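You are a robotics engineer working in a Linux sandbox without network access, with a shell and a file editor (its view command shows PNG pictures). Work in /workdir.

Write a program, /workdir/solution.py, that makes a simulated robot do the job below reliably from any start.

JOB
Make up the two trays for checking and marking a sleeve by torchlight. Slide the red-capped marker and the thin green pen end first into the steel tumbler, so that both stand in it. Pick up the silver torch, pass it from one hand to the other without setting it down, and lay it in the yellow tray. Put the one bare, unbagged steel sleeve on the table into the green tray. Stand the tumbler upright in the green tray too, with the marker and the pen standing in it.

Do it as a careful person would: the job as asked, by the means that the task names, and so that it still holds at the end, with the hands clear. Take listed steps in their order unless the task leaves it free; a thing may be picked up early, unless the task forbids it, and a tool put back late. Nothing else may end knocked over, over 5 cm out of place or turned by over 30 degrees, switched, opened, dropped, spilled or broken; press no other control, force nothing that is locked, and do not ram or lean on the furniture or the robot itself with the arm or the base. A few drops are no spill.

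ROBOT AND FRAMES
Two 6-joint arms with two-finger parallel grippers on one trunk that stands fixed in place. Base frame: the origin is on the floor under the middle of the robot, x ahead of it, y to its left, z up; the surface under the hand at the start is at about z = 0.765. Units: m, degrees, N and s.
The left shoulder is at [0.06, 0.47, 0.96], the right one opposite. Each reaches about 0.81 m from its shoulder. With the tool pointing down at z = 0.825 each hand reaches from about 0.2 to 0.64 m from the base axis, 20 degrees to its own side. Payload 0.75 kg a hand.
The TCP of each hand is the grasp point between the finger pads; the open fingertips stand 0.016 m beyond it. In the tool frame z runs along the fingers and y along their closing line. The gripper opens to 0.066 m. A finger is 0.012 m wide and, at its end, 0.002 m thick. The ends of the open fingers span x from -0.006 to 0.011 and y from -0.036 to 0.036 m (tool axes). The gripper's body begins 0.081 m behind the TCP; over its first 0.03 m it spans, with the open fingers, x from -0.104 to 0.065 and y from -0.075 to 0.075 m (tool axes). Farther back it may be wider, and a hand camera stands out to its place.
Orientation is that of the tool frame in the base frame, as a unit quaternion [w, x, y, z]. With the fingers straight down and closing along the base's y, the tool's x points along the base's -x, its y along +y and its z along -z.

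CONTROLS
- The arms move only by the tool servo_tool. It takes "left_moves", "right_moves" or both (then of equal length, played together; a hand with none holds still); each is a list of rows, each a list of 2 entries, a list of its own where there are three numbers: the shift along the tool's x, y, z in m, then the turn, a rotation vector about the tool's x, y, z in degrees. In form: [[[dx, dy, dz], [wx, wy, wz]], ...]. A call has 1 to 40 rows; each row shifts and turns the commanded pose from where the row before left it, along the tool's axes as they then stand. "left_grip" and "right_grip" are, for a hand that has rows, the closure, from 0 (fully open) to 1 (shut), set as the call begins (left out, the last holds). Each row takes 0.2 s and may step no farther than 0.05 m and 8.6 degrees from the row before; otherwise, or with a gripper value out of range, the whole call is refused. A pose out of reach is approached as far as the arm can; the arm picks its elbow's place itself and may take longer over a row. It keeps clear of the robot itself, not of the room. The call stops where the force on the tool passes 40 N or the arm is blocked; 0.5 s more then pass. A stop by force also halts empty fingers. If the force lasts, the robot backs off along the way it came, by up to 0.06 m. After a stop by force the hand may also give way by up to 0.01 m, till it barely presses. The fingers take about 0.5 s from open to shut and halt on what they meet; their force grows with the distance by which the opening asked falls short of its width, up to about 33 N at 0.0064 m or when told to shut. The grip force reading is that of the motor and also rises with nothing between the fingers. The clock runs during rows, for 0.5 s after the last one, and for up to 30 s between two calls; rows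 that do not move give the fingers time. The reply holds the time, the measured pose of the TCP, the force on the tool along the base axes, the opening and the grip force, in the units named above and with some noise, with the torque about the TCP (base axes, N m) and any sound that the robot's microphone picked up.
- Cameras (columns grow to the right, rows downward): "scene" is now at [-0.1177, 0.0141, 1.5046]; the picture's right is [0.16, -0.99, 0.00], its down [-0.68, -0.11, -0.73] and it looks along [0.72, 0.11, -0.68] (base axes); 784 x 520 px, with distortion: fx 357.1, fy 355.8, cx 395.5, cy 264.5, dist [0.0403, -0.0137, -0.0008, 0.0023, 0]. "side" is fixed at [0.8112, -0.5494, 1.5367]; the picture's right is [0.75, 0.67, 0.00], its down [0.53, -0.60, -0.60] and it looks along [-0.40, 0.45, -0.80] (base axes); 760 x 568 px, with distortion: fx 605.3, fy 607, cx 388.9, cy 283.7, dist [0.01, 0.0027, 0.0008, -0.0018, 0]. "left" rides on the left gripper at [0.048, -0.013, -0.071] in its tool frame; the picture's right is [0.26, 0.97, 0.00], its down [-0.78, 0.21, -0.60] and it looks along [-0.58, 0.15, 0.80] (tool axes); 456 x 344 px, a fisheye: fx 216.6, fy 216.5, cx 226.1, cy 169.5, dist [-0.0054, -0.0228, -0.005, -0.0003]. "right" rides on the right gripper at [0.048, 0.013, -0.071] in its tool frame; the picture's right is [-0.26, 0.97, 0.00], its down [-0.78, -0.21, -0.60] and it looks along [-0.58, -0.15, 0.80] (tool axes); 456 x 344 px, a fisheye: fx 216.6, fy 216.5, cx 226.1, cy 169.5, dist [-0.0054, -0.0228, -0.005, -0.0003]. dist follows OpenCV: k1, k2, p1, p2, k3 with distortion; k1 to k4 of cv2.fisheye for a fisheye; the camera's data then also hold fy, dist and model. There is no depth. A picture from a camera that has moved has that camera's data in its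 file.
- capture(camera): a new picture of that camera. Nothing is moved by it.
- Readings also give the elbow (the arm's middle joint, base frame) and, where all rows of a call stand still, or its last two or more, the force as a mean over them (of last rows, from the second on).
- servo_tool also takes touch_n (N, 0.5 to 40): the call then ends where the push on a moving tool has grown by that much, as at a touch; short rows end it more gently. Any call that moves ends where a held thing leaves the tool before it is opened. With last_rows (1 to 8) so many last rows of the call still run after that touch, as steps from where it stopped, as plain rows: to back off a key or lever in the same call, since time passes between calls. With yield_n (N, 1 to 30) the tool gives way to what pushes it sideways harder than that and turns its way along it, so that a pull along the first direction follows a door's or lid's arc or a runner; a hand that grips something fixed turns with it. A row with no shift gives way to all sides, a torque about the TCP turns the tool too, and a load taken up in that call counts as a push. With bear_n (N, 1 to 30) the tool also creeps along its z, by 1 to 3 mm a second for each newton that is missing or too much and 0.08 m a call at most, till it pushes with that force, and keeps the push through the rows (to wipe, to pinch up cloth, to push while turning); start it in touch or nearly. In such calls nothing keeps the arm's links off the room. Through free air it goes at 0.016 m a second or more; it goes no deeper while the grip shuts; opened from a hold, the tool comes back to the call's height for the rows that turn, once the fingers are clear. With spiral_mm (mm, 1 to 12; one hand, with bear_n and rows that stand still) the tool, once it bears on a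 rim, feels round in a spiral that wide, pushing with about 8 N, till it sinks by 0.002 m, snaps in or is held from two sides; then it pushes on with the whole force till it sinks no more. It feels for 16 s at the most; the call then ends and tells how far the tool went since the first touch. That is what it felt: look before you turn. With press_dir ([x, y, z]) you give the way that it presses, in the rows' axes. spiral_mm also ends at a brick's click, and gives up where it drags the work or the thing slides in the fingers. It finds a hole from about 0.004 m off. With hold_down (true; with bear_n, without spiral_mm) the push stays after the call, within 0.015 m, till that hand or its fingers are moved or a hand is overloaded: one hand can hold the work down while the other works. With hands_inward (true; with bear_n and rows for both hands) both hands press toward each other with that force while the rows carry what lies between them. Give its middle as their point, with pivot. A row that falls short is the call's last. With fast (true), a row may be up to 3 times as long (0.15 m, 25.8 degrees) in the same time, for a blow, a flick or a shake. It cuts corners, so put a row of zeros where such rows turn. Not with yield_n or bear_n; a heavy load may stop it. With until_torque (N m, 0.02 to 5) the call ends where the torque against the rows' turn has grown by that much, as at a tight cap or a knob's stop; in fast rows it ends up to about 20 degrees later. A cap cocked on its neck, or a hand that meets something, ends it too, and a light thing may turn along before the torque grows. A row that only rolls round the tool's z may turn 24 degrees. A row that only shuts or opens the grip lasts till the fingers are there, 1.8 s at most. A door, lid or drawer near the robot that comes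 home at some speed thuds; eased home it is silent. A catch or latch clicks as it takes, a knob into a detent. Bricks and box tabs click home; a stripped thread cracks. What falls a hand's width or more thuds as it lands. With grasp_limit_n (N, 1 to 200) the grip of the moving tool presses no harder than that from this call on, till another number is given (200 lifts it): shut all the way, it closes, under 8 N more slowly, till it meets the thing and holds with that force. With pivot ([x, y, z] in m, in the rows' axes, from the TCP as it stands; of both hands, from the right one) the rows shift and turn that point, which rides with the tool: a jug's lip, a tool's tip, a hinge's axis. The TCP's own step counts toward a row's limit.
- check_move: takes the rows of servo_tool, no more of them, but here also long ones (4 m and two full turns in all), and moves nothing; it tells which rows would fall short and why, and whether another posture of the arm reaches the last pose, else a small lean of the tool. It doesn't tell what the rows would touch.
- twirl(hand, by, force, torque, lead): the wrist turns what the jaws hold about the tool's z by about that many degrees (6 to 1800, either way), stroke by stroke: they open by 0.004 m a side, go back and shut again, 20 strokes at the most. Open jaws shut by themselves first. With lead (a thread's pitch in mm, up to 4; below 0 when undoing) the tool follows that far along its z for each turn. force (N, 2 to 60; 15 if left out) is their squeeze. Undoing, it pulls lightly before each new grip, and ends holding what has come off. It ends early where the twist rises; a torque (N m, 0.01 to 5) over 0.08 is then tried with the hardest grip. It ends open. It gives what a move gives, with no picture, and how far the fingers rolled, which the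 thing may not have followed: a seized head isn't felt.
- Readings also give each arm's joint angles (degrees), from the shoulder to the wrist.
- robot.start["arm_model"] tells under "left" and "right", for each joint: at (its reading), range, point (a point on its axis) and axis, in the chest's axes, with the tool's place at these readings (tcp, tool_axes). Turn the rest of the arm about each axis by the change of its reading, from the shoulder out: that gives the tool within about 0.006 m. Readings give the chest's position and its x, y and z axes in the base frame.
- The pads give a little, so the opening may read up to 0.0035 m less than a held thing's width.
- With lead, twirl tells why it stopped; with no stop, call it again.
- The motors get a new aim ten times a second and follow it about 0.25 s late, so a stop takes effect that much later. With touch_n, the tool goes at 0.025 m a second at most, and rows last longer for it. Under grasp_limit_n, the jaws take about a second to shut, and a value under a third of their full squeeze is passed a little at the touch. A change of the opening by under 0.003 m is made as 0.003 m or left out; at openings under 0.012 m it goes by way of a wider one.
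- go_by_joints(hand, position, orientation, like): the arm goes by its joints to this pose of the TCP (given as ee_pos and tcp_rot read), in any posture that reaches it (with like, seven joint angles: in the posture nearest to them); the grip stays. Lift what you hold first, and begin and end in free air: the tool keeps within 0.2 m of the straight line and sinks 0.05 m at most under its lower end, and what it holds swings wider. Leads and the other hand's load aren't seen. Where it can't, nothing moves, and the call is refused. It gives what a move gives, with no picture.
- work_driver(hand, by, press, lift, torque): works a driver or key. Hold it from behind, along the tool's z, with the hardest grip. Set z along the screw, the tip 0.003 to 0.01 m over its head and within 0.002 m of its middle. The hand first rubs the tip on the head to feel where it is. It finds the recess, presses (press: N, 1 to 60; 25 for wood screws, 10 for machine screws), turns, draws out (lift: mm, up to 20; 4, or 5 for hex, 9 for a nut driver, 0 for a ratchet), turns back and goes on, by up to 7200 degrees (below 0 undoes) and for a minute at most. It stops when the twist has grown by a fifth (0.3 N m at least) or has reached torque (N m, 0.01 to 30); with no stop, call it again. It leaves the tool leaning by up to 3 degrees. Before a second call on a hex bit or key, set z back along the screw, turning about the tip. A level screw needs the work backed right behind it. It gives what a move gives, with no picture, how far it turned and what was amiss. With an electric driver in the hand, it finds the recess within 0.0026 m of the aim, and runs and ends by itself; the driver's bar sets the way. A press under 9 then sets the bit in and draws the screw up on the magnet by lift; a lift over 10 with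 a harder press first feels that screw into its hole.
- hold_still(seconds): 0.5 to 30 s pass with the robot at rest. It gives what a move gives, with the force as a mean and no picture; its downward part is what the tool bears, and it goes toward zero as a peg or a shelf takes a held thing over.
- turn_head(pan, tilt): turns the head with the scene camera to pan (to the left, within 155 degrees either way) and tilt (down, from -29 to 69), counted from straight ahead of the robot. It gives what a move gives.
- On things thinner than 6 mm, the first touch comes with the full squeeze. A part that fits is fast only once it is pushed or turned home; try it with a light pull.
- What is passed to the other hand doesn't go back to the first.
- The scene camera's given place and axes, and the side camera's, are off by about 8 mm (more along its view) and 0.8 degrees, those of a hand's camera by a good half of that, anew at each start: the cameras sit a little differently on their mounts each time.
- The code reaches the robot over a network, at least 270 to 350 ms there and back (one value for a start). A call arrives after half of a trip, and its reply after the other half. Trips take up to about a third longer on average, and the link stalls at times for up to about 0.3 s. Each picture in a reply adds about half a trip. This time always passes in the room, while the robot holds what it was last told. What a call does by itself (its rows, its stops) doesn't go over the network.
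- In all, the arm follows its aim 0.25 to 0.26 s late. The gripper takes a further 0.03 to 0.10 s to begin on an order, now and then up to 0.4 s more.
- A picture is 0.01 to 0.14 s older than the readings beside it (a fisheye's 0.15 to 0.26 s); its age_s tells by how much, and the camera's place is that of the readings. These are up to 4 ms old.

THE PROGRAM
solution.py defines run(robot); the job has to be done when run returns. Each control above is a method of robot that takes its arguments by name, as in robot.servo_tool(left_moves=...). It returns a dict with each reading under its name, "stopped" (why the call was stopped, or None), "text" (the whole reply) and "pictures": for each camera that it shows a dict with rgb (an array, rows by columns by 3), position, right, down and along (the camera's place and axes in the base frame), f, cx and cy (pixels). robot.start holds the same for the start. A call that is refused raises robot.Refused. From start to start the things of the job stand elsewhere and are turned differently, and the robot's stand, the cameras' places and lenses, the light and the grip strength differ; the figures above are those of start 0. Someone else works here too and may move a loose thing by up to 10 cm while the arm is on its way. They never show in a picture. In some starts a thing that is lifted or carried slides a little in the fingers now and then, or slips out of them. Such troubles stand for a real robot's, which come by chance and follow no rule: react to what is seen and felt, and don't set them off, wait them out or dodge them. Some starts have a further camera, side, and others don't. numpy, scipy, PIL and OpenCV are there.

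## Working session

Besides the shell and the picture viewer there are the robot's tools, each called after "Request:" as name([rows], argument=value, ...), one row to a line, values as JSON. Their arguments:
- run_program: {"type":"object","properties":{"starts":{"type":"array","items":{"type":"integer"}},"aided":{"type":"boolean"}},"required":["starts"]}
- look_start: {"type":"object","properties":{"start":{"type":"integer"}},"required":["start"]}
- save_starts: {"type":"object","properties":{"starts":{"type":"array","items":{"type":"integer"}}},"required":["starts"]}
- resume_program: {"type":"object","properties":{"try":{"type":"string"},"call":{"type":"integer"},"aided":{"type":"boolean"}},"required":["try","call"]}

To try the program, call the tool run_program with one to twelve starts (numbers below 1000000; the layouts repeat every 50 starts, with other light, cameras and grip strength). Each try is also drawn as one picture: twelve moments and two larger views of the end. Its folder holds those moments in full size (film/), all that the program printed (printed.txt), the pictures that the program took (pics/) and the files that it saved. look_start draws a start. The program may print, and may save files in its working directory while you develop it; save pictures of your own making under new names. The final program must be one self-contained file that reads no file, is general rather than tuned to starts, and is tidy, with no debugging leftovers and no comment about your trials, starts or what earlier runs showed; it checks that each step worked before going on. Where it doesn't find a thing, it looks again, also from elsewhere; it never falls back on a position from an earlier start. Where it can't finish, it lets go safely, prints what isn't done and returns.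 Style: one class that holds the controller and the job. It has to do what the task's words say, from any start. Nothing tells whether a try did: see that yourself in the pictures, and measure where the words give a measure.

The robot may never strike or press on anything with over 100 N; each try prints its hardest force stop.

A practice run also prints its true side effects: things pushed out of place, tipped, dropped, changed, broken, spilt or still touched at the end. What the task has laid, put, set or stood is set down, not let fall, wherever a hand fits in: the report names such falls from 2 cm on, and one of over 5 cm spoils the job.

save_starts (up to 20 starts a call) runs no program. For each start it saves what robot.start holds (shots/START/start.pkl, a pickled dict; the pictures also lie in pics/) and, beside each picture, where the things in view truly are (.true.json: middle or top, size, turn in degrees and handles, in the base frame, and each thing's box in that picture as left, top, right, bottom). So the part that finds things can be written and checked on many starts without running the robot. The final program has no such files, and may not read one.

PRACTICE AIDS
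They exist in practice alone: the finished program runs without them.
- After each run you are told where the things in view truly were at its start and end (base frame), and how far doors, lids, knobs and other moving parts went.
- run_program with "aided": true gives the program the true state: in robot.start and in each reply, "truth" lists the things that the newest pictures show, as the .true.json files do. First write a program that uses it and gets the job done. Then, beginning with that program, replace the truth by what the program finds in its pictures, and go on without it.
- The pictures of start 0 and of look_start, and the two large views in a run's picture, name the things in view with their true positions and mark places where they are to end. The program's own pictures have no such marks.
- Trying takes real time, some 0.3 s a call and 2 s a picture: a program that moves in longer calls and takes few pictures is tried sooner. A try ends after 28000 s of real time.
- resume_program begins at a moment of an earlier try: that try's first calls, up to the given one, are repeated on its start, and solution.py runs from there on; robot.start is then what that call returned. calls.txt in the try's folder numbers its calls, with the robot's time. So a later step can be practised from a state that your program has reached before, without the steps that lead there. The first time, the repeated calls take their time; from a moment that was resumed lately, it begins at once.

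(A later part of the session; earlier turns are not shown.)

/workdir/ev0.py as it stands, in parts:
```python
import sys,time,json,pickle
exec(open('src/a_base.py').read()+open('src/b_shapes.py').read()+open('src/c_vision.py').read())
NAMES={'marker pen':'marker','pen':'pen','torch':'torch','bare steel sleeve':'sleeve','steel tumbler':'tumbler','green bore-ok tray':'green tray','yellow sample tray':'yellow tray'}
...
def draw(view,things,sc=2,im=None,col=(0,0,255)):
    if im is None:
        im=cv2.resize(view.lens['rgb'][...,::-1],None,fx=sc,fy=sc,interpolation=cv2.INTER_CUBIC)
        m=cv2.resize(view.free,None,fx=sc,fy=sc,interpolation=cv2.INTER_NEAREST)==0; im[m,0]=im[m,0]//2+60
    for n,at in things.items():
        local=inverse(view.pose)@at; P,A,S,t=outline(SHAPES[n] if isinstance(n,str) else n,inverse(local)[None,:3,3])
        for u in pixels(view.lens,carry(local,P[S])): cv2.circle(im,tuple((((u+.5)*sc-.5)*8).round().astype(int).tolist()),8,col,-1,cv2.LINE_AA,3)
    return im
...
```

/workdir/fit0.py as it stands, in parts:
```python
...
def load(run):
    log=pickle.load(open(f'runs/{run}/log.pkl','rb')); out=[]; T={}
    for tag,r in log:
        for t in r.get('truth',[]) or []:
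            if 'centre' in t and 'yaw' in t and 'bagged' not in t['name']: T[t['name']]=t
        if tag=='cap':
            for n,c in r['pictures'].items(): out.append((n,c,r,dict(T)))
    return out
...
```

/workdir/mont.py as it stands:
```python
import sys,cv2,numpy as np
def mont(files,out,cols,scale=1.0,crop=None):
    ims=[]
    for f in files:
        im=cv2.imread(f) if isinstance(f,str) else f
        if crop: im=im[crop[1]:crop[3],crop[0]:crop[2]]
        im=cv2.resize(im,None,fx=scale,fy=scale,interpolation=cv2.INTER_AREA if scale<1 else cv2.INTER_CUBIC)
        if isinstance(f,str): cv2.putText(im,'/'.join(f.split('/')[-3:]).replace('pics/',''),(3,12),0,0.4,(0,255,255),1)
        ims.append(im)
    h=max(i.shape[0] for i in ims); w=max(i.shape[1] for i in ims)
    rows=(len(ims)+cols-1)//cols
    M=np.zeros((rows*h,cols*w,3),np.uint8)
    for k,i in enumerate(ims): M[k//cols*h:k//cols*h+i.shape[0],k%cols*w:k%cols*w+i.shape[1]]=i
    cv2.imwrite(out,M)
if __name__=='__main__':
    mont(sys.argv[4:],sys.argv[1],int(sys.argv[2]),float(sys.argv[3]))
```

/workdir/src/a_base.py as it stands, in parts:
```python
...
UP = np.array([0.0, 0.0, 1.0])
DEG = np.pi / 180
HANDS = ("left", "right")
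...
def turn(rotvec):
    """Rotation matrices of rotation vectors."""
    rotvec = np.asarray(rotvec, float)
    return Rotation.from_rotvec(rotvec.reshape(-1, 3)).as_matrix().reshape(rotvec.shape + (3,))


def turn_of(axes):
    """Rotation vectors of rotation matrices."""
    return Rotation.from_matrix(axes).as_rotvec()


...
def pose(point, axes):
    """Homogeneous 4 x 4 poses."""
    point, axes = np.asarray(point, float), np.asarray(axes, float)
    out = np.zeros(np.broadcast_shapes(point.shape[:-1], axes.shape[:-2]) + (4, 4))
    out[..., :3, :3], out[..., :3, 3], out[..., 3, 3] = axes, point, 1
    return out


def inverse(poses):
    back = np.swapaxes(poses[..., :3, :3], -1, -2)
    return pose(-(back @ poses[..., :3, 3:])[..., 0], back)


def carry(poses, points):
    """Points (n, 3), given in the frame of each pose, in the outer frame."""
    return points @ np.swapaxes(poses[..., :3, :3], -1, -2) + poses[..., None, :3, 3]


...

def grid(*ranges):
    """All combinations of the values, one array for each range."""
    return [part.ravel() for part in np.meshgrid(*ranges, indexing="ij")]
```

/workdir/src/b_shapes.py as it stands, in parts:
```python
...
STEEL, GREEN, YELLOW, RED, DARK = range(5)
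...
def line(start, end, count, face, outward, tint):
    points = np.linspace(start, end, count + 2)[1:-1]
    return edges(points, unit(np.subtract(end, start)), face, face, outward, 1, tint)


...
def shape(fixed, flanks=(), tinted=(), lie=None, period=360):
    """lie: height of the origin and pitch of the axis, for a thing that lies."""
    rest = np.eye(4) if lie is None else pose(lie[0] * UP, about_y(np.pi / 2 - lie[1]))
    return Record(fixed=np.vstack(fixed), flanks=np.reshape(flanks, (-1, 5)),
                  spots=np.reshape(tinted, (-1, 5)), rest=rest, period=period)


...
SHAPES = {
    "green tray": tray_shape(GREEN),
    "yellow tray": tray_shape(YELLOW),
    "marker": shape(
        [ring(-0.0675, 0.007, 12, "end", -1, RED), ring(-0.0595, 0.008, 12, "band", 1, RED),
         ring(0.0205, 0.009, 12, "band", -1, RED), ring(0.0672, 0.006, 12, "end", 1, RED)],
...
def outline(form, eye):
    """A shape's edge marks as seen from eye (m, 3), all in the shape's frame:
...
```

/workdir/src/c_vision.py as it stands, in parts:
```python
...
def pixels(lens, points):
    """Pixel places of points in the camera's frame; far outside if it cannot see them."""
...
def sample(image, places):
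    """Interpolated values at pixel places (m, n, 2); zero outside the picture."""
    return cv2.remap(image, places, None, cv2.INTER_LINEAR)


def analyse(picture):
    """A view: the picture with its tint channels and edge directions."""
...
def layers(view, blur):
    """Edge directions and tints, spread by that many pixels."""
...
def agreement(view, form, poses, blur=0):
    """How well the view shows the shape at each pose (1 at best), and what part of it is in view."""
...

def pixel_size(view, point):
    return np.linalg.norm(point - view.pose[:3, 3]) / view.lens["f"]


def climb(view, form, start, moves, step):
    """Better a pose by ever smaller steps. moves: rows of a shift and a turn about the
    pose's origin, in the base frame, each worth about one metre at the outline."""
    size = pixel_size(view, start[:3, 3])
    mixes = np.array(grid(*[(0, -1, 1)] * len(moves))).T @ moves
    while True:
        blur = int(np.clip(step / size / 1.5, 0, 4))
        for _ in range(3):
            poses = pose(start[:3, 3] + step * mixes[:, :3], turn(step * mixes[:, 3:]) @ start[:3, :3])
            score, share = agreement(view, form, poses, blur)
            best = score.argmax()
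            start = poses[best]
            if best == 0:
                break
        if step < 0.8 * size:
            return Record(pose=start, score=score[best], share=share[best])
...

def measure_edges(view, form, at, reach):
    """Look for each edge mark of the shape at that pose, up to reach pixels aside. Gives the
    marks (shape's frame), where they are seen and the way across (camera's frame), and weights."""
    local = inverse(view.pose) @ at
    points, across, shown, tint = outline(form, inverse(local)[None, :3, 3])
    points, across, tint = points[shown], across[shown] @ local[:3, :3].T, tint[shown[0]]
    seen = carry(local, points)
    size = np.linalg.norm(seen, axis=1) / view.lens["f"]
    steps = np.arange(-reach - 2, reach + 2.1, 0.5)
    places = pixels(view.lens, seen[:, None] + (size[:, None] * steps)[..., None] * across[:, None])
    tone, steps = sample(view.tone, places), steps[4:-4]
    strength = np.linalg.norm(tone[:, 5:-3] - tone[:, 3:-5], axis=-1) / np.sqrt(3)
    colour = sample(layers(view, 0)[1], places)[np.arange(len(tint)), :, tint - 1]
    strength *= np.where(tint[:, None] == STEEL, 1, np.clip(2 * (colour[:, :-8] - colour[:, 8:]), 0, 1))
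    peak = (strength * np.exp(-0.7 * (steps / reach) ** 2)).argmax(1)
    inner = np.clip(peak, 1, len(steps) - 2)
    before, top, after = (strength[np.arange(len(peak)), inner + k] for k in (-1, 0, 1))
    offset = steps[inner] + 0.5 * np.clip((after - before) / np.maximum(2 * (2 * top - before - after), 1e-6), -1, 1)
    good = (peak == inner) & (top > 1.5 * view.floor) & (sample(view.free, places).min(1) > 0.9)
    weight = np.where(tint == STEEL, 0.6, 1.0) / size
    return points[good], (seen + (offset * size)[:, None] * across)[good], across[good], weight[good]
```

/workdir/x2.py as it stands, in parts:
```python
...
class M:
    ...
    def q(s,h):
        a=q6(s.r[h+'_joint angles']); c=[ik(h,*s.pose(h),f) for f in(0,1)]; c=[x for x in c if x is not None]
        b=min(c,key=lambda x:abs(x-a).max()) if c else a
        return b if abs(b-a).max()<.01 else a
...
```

View /workdir/v/a.png

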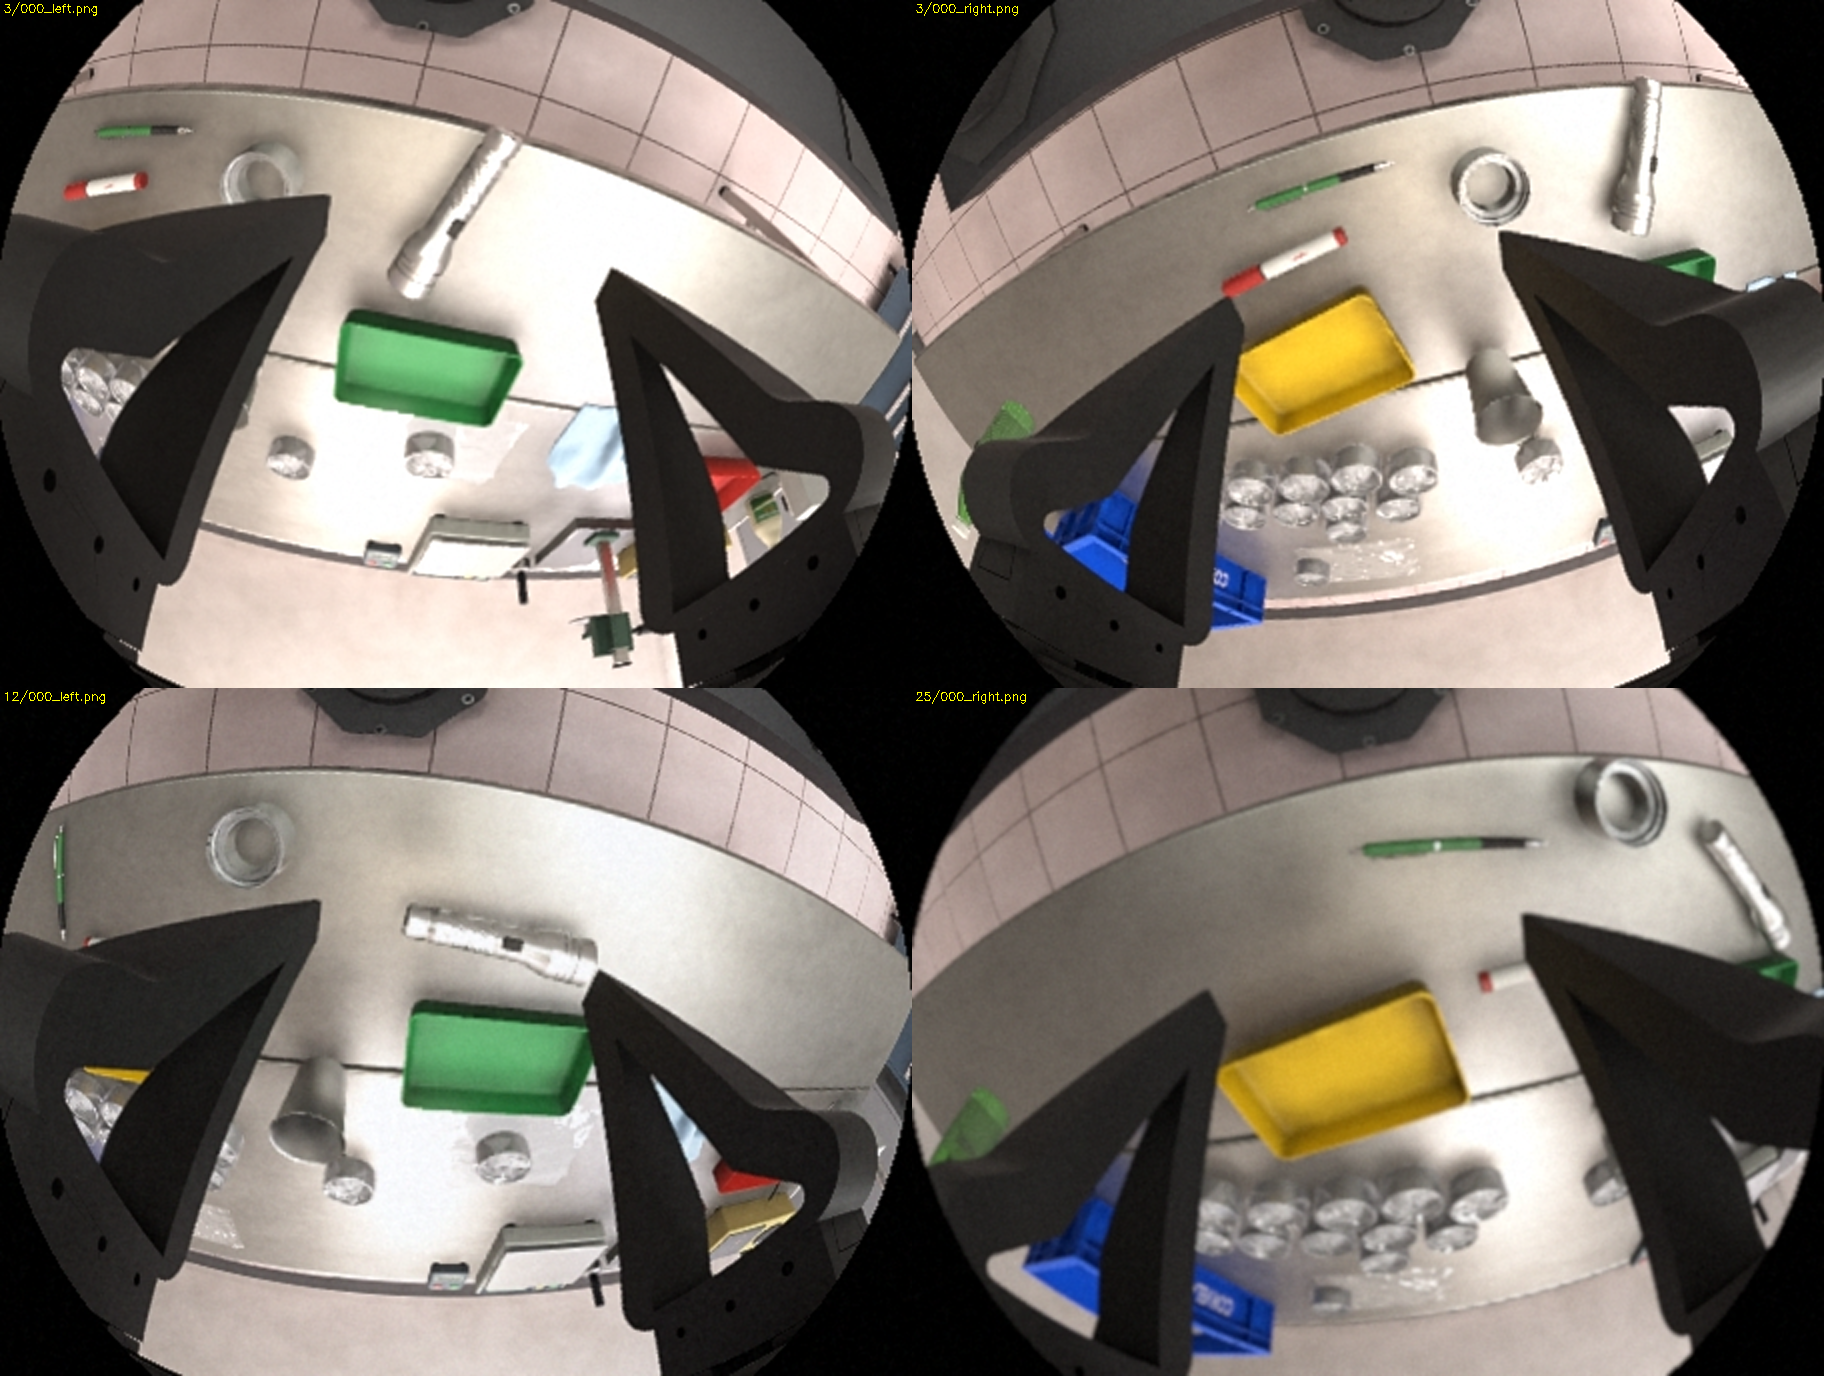

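```bash
cd /workdir; ls runs/006_start36/pics/*.png; python3 mont.py v/a.png 4 1 $(ls runs/006_start36/pics/*_left.png runs/006_start36/pics/*_right.png | grep -v 000_ | head -24)
```

```text
runs/006_start36/pics/000_left.png
runs/006_start36/pics/000_right.png
runs/006_start36/pics/000_scene.png
runs/006_start36/pics/000_side.png
runs/006_start36/pics/005_scene.png
runs/006_start36/pics/008_right.png
runs/006_start36/pics/010_right.png
runs/006_start36/pics/012_right.png
runs/006_start36/pics/015_right.png
runs/006_start36/pics/019_right.png
runs/006_start36/pics/021_right.png
runs/006_start36/pics/023_right.png
runs/006_start36/pics/026_right.png
runs/006_start36/pics/031_left.png
runs/006_start36/pics/034_left.png
runs/006_start36/pics/036_left.png
runs/006_start36/pics/038_left.png
runs/006_start36/pics/043_left.png
runs/006_start36/pics/045_left.png
runs/006_start36/pics/047_left.png
```

View /workdir/v/a.png

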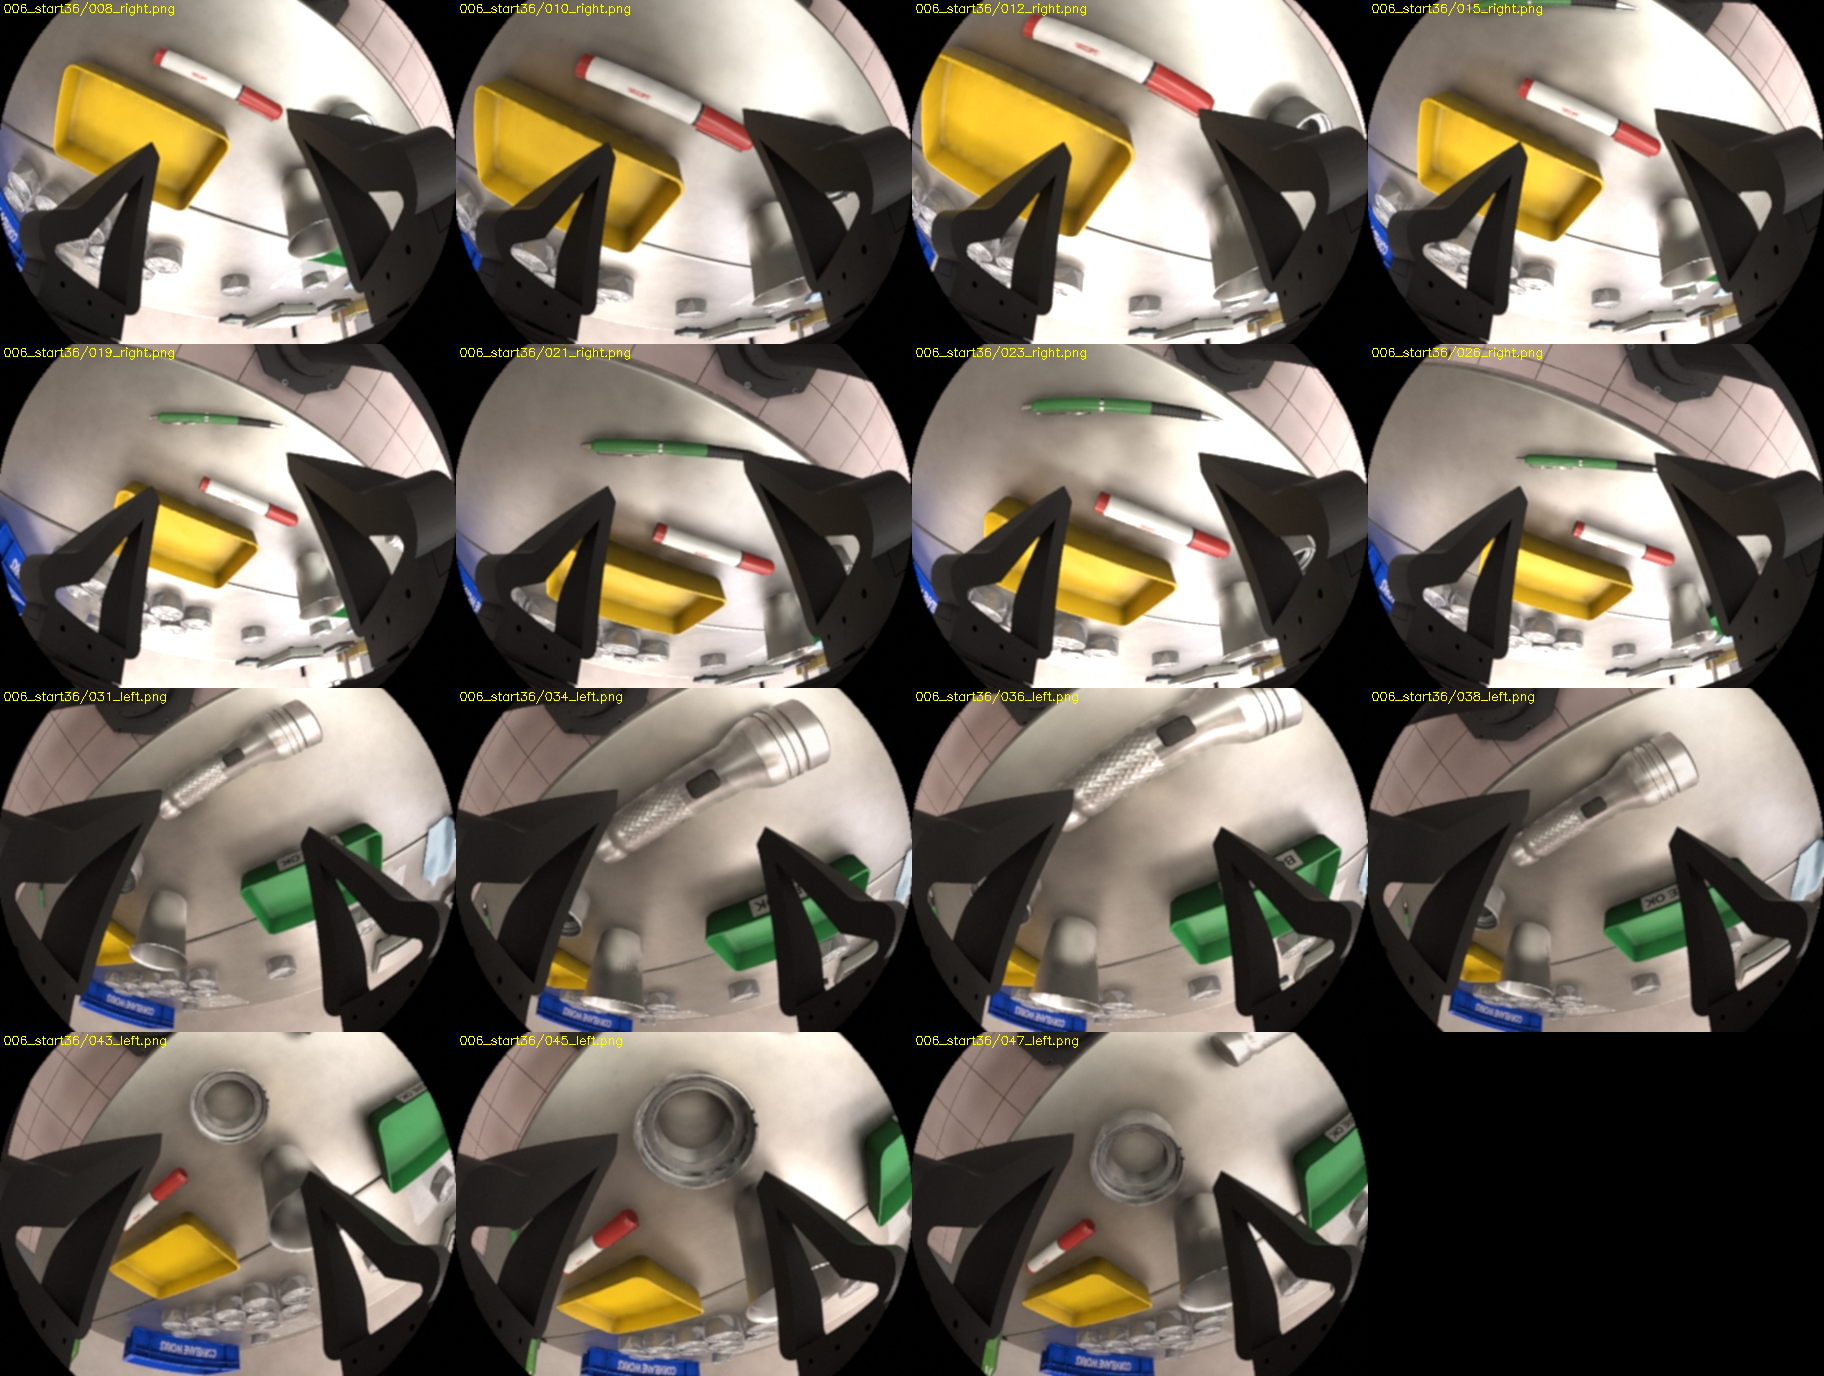

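```bash
cd /workdir; python3 - <<'E'
s=open('src/c_vision.py').read()
a=s.index('def pixel_size'); b=s.index('def measure_edges')
new='''def pixel_size(view, point):
    return np.linalg.norm(point - view.pose[:3, 3]) / view.lens["f"]


def marks(view, form, at):
    """The shape's edge marks that show at that pose: points (shape's frame), ways across
    (base axes), tints, and the size of a pixel at each."""
    points, across, shown, tint = outline(form, carry(inverse(at), view.pose[None, :3, 3]))
    points, across = points[shown], across[shown] @ at[:3, :3].T
    size = np.linalg.norm(carry(at, points) - view.pose[:3, 3], axis=1) / view.lens["f"]
    return points, across, tint[shown[0]], size


def leverage(points, across, at):
    """How far each mark moves across its edge for each part of a twist of the pose."""
    return np.hstack([across, np.cross(points @ at[:3, :3].T, across)])


'''
s=s[:a]+new+'''def measure_edges(view, form, at, reach):
    """Look for each edge mark of the shape at that pose, up to reach pixels aside. Gives the
    marks that are found, the ways across, how far off they are seen, and their weights."""
    points, across, tint, size = marks(view, form, at)
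    steps = np.arange(-reach - 2, reach + 2.1, 0.5)
    rails = carry(at, points)[:, None] + (size[:, None] * steps)[..., None] * across[:, None]
    places = pixels(view.lens, carry(inverse(view.pose), rails))
    tone, steps = sample(view.tone, places), steps[4:-4]
    strength = np.linalg.norm(tone[:, 5:-3] - tone[:, 3:-5], axis=-1) / np.sqrt(3)
    colour = sample(layers(view, 0)[1], places)[np.arange(len(tint)), :, tint - 1]
    strength *= np.where(tint[:, None] == STEEL, 1, np.clip(2 * (colour[:, :-8] - colour[:, 8:]), 0, 1))
    peak = (strength * np.exp(-0.7 * (steps / reach) ** 2)).argmax(1)
    inner = np.clip(peak, 1, len(steps) - 2)
    before, top, after = (strength[np.arange(len(peak)), inner + k] for k in (-1, 0, 1))
    offset = steps[inner] + 0.5 * np.clip((after - before) / np.maximum(2 * (2 * top - before - after), 1e-6), -1, 1)
    good = (peak == inner) & (top > 1.5 * view.floor) & (sample(view.free, places).min(1) > 0.9)
    weight = np.where(tint == STEEL, 0.6, 1.0) / size
    return points[good], across[good], (offset * size)[good], weight[good]


def fit(view, form, at, spread):
    """The shape's pose in the view, near the expected one. spread: rows of twists, each of one
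    standard deviation. Also gives what the picture says of the twist from the expected pose."""
    points, across, _, size = marks(view, form, at)
    effect = leverage(points, across, at) @ spread.T / size[:, None]
    power, mix = np.linalg.eigh(2 * effect.T @ effect / len(points))
    spread, reach = mix.T @ spread, np.sqrt(np.maximum(power, 1e-9))
    chance, kept, level, count = np.random.default_rng(0), np.zeros((1, len(spread))), 1.3 * reach.max(), 3000
    while True:
        steps = chance.normal(size=(count, len(spread))) * np.minimum(1.3, level / reach)
        tries = np.vstack([kept, kept[np.arange(count) % len(kept)] + steps])
        score, _ = agreement(view, form, twisted(at, tries @ spread), int(np.clip(level / 2, 0, 4)))
        kept = tries[np.argsort(0.006 * (tries ** 2).sum(1) - score)[:12]]
        if level < 1:
            break
        level, count = min(level / 2, 6), 500

    amount = kept[0]
    for aside in (4, 3, 2.5):
        now = twisted(at, amount @ spread)
        points, across, offset, weight = measure_edges(view, form, now, aside)
        rows = leverage(points, across, now) * weight[:, None]
        wanted = offset * weight + rows @ (amount @ spread)
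        for _ in range(4):
            trust = rows.T / (1 + (wanted - rows @ (amount @ spread)) ** 2)
            info, pull = trust @ rows, trust @ wanted
            amount = np.linalg.solve(spread @ info @ spread.T + np.eye(len(spread)), spread @ pull)
    now = twisted(at, amount @ spread)
    score, share = agreement(view, form, np.stack([now, twisted(at, kept[0] @ spread)]))
    return Record(pose=now, score=score.mean(), share=share[0], info=info, pull=pull, strain=np.linalg.norm(amount))


def search(view, form, poses, step, count=6):
    """The best fits, the best first, among poses of a resting thing on a grid of that step."""
    size = pixel_size(view, poses[:, :3, 3].mean(0))
    score, _ = agreement(view, form, poses, int(np.clip(round(step / size / 2), 1, 4)))
    spread = np.diag([step, step, 0.5 * size, 0, 0, 0.12 * (form.period > 0)])
    fits = []
    while len(fits) < count and score.max() > 0:
        best = poses[score.argmax()]
        fits.append(fit(view, form, best, spread))
        near = np.linalg.norm(poses[:, :3, 3] - best[:3, 3], axis=1) < 2.5 * step
        score[near & (poses[:, :3, 2] @ best[:3, 2] > 0.8)] = -1
    return sorted(fits, key=lambda found: -found.score)
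'''
open('src/c_vision.py','w').write(s)
s=open('src/a_base.py').read()
s=s.replace('''def grid(*ranges):''','''def twisted(at, twists):
    """The pose after each twist: a shift and a turn about its origin, in the base axes."""
    return pose(at[:3, 3] + twists[..., :3], turn(twists[..., 3:]) @ at[:3, :3])


def grid(*ranges):''')
open('src/a_base.py','w').write(s)
E
cat > ev1.py <<'E'
exec(open('ev0.py').read().split("if __name__")[0])
from mont import mont
def q2m(q): return Rotation.from_quat([q[1],q[2],q[3],q[0]]).as_matrix()
def fshape(p,w=0.066):
    F=[]
    for s in(-1,1):
        h=w/2
        a=np.array([p[0],s*h,.016]); b=np.array([p[1],s*(h+.0033),-.058]); c=np.array([p[2],s*h,.016]); d=np.array([p[3],s*(h+.002),.016]); e=np.array([p[4],s*(h+.002+.0138),-.014])
        F+=[line(a,b,20,(1,-s,0),(0,-s,0),DARK),line(a,c,4,(1,-s,-1),UP,DARK),line(d,e,10,(1,0,0),(1,0,1),DARK)]
    return shape(F)
if __name__=='__main__':
    p=np.array([-.0055,-.027,.0055,.0055,.0145]); ims=[]
    V=[]
    for s in range(40):
        st=pickle.load(open(f'shots/{s}/start.pkl','rb'))
        for h in HANDS:
            v=analyse(st['pictures'][h]); v.pose=inverse(pose(st[h+'_ee_pos'],q2m(st[h+'_tcp_rot'])))@v.pose; V.append((s,h,v))
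    S=np.diag([.003]*3+[.006]*3)
    R=[]
    for s,h,v in V:
        f=fit(v,fshape(p),np.eye(4),S); R.append(np.r_[f.pose[:3,3]*1000,turn_of(f.pose[:3,:3])/DEG,f.score,f.strain])
        if s in(3,12): ims.append(draw(v,{'x':0} and {},2)); local=None; SHAPES['f']=fshape(p); ims[-1]=draw(v,{'f':f.pose},2)
    R=np.array(R); np.set_printoptions(precision=2,suppress=True,linewidth=150)
    for k in(0,1): print(R[k::2].mean(0),R[k::2].std(0),R[k::2,6].min())
    print(V[0][2].pose,V[1][2].pose)
    mont(ims,'v/a.png',2)
E
time python3 ev1.py
```

```text
[ 3.67 -1.01 -6.36 -0.35 -0.4   0.11  0.66  3.44] [4.24 2.56 3.33 0.15 0.16 0.06 0.03 1.06] 0.6008332196403952
[ 4.05 -0.3  -4.63  0.23 -0.28 -0.05  0.62  3.07] [3.68 3.31 3.4  0.25 0.23 0.11 0.07 0.98] 0.4085160002988928
[[ 0.25 -0.78 -0.58  0.05]
 [ 0.97  0.2   0.15 -0.01]
 [-0.   -0.6   0.8  -0.07]
 [ 0.    0.    0.    1.  ]] [[-0.26 -0.77 -0.58  0.05]
 [ 0.97 -0.21 -0.15  0.01]
 [-0.   -0.6   0.8  -0.07]
 [ 0.    0.    0.    1.  ]]
real	0m20.456s
user	0m17.094s
sys	0m3.502s
```

View /workdir/v/a.png

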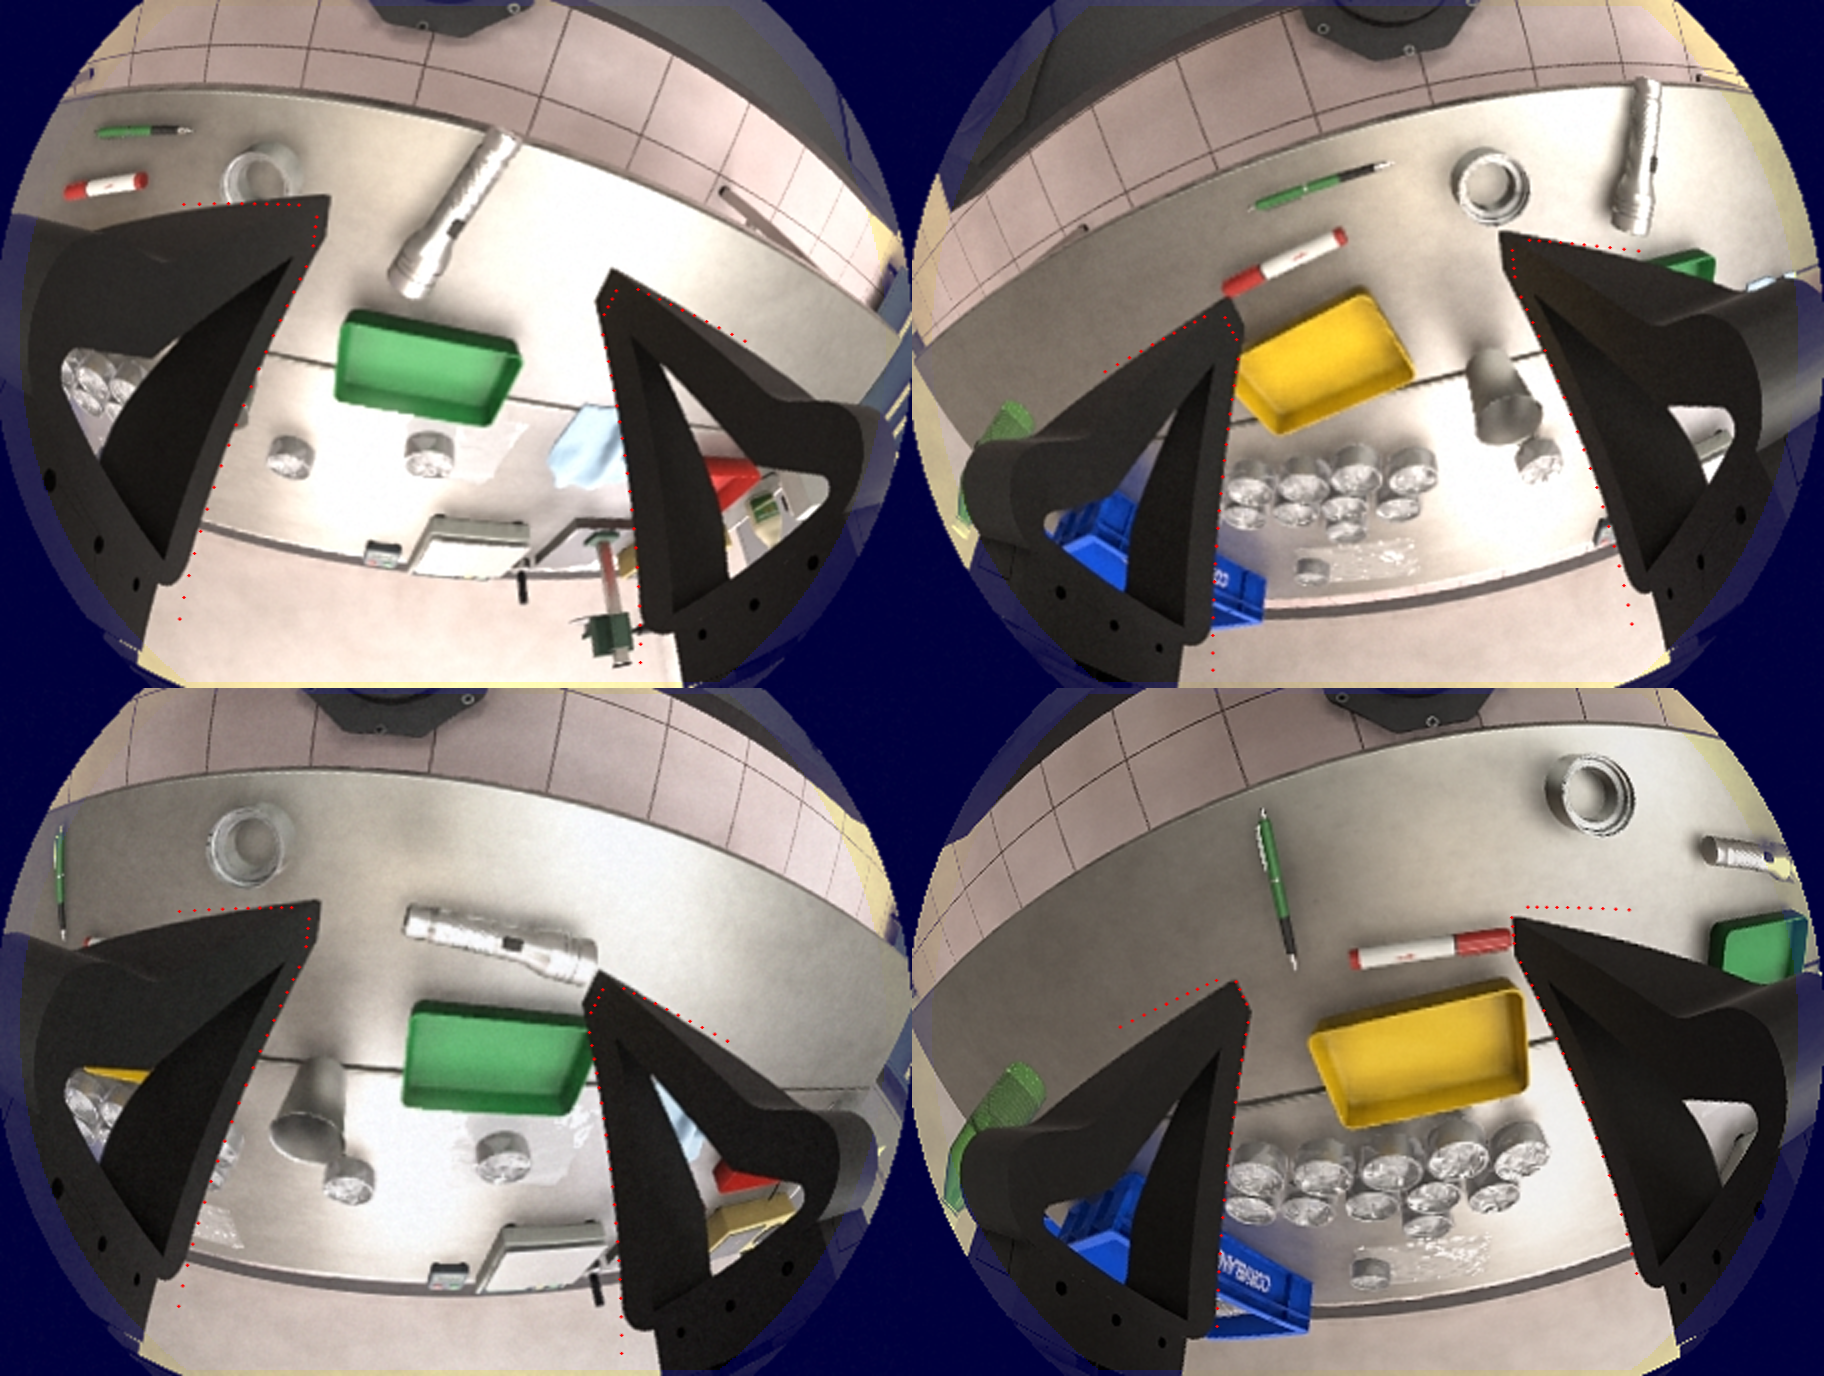

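```bash
cd /workdir; cat > ev1.py <<'E'
exec(open('ev0.py').read().split("if __name__")[0])
from mont import mont
def q2m(q): return Rotation.from_quat([q[1],q[2],q[3],q[0]]).as_matrix()
def fshape(p,w=0.066):
    F=[]
    for s in(-1,1):
        h=w/2
        a=np.array([p[0],s*h,p[5]]); b=np.array([p[1],s*(h+p[7]),-.04]); c=np.array([p[2],s*h,p[5]]); d=np.array([p[3],s*(h+.002),p[5]]); e=np.array([p[4],s*(h+p[6]),-.014])
        F+=[line(a,b,18,(1,-s,0),(0,-s,0),DARK),line(a,c,4,(1,-s,-1),UP,DARK),line(d,e,10,(1,0,0),(1,0,1),DARK)]
    return shape(F)
if __name__=='__main__':
    p=np.array([-.0055,-.022,.0055,.0055,.012,.016,.016,.003]); V=[]
    for s in range(40):
        st=pickle.load(open(f'shots/{s}/start.pkl','rb'))
        for h in HANDS:
            v=analyse(st['pictures'][h]); v.pose=inverse(pose(st[h+'_ee_pos'],q2m(st[h+'_tcp_rot'])))@v.pose; V.append((s,h,v))
    S=np.diag([.003]*3+[.005]*3); np.set_printoptions(precision=2,suppress=True,linewidth=150)
    for it in range(6):
        R=[]; ims=[]; form=fshape(p); D=[(fshape(p+1e-4*e).fixed[:,:3]-form.fixed[:,:3])/1e-4 for e in np.eye(len(p))]; H=np.diag([1/.01**2]*len(p)); g=np.zeros(len(p))
        for s,h,v in V:
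            f=fit(v,form,np.eye(4),S); t=np.r_[f.pose[:3,3],turn_of(f.pose[:3,:3])]; R.append(np.r_[t[:3]*1000,t[3:]/DEG,f.score,f.strain])
            P,A,o,w=measure_edges(v,form,f.pose,6); i=[np.linalg.norm(form.fixed[:,:3]-q,axis=1).argmin() for q in P]
            Jc=leverage(P,A,f.pose)*w[:,None]; Jp=np.array([(d[i]*A).sum(1)*w for d in D]).T; r=o*w; W=1/(1+(r/2)**2); r=r+Jc@t
            C=np.linalg.inv(np.diag(1/W)+Jc@S@S@Jc.T); H+=Jp.T@C@Jp; g+=Jp.T@C@r
            if s in(3,12): SHAPES['f']=form; ims.append(draw(v,{'f':f.pose},2))
        R=np.array(R); p=p+np.linalg.solve(H,g); print(p*1000)
        for k in(0,1): print('  ',R[k::2].mean(0),R[k::2].std(0),R[k::2,6].min())
    mont(ims,'v/a.png',2)
E
time python3 ev1.py
```

```text
[ -1.28 -20.57   3.52   8.38  14.13  14.09  13.58   5.14]
   [ 3.3  -0.91 -5.53 -0.24 -0.05 -0.01  0.86  2.97] [4.28 2.61 3.49 0.11 0.07 0.14 0.02 1.12] 0.8259632587432861
   [ 4.5   0.37 -6.13  0.19 -0.01  0.12  0.85  3.25] [4.06 2.61 4.49 0.12 0.08 0.14 0.03 1.35] 0.7744545638561249
[ -1.25 -20.69  -4.77   8.29  14.17  14.55  13.92   5.22]
   [-0.63 -0.48  0.8   0.03 -0.06  0.09  0.96  2.2 ] [4.43 2.72 3.73 0.15 0.08 0.16 0.01 0.82] 0.9409620463848114
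   [ 0.65 -0.08 -0.04  0.05 -0.03  0.03  0.96  2.29] [4.23 2.69 4.75 0.18 0.08 0.18 0.02 1.  ] 0.9054181277751923
[ -1.64 -20.1  -10.14   9.04  14.33  12.31  13.4    4.92]
   [-0.57 -0.47  0.13  0.03  0.03  0.13  0.9   2.16] [4.41 2.71 3.66 0.13 0.07 0.15 0.02 0.79] 0.8432094156742096
   [ 0.72 -0.05 -0.73  0.01  0.05  0.02  0.9   2.22] [4.2  2.67 4.64 0.14 0.07 0.17 0.02 1.  ] 0.8369302749633789
[ -2.27 -19.02  -4.83  10.27  14.57   8.66  12.58   4.36]
   [-0.57 -0.56  0.22  0.02  0.01  0.12  0.86  2.12] [4.31 2.66 3.47 0.12 0.06 0.16 0.02 0.7 ] 0.7494650781154633
   [ 0.67  0.02 -0.53  0.02  0.03  0.02  0.86  2.21] [4.18 2.65 4.65 0.13 0.07 0.17 0.02 1.  ] 0.7789458930492401
[ -2.55 -18.89  -7.92  10.86  14.71   6.95  12.13   4.3 ]
   [-0.49 -0.7  -0.03 -0.01  0.04  0.15  0.9   2.11] [4.22 2.63 3.38 0.12 0.06 0.16 0.02 0.66] 0.8431289792060852
   [ 0.71  0.14 -0.73  0.06  0.05 -0.02  0.89  2.21] [4.12 2.63 4.6  0.15 0.06 0.17 0.02 1.01] 0.8442240059375763
[ -2.98 -18.12  -0.27  11.75  14.96   4.27  11.31   3.91]
   [-0.49 -0.77  0.01  0.01  0.02  0.15  0.88  2.08] [4.16 2.59 3.2  0.11 0.06 0.17 0.03 0.62] 0.7393163442611694
   [ 0.68  0.19 -0.62  0.02  0.03 -0.03  0.87  2.17] [4.1  2.62 4.58 0.13 0.06 0.17 0.02 1.  ] 0.8164843320846558
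real	1m3.180s
user	0m56.869s
sys	0m6.509s
```

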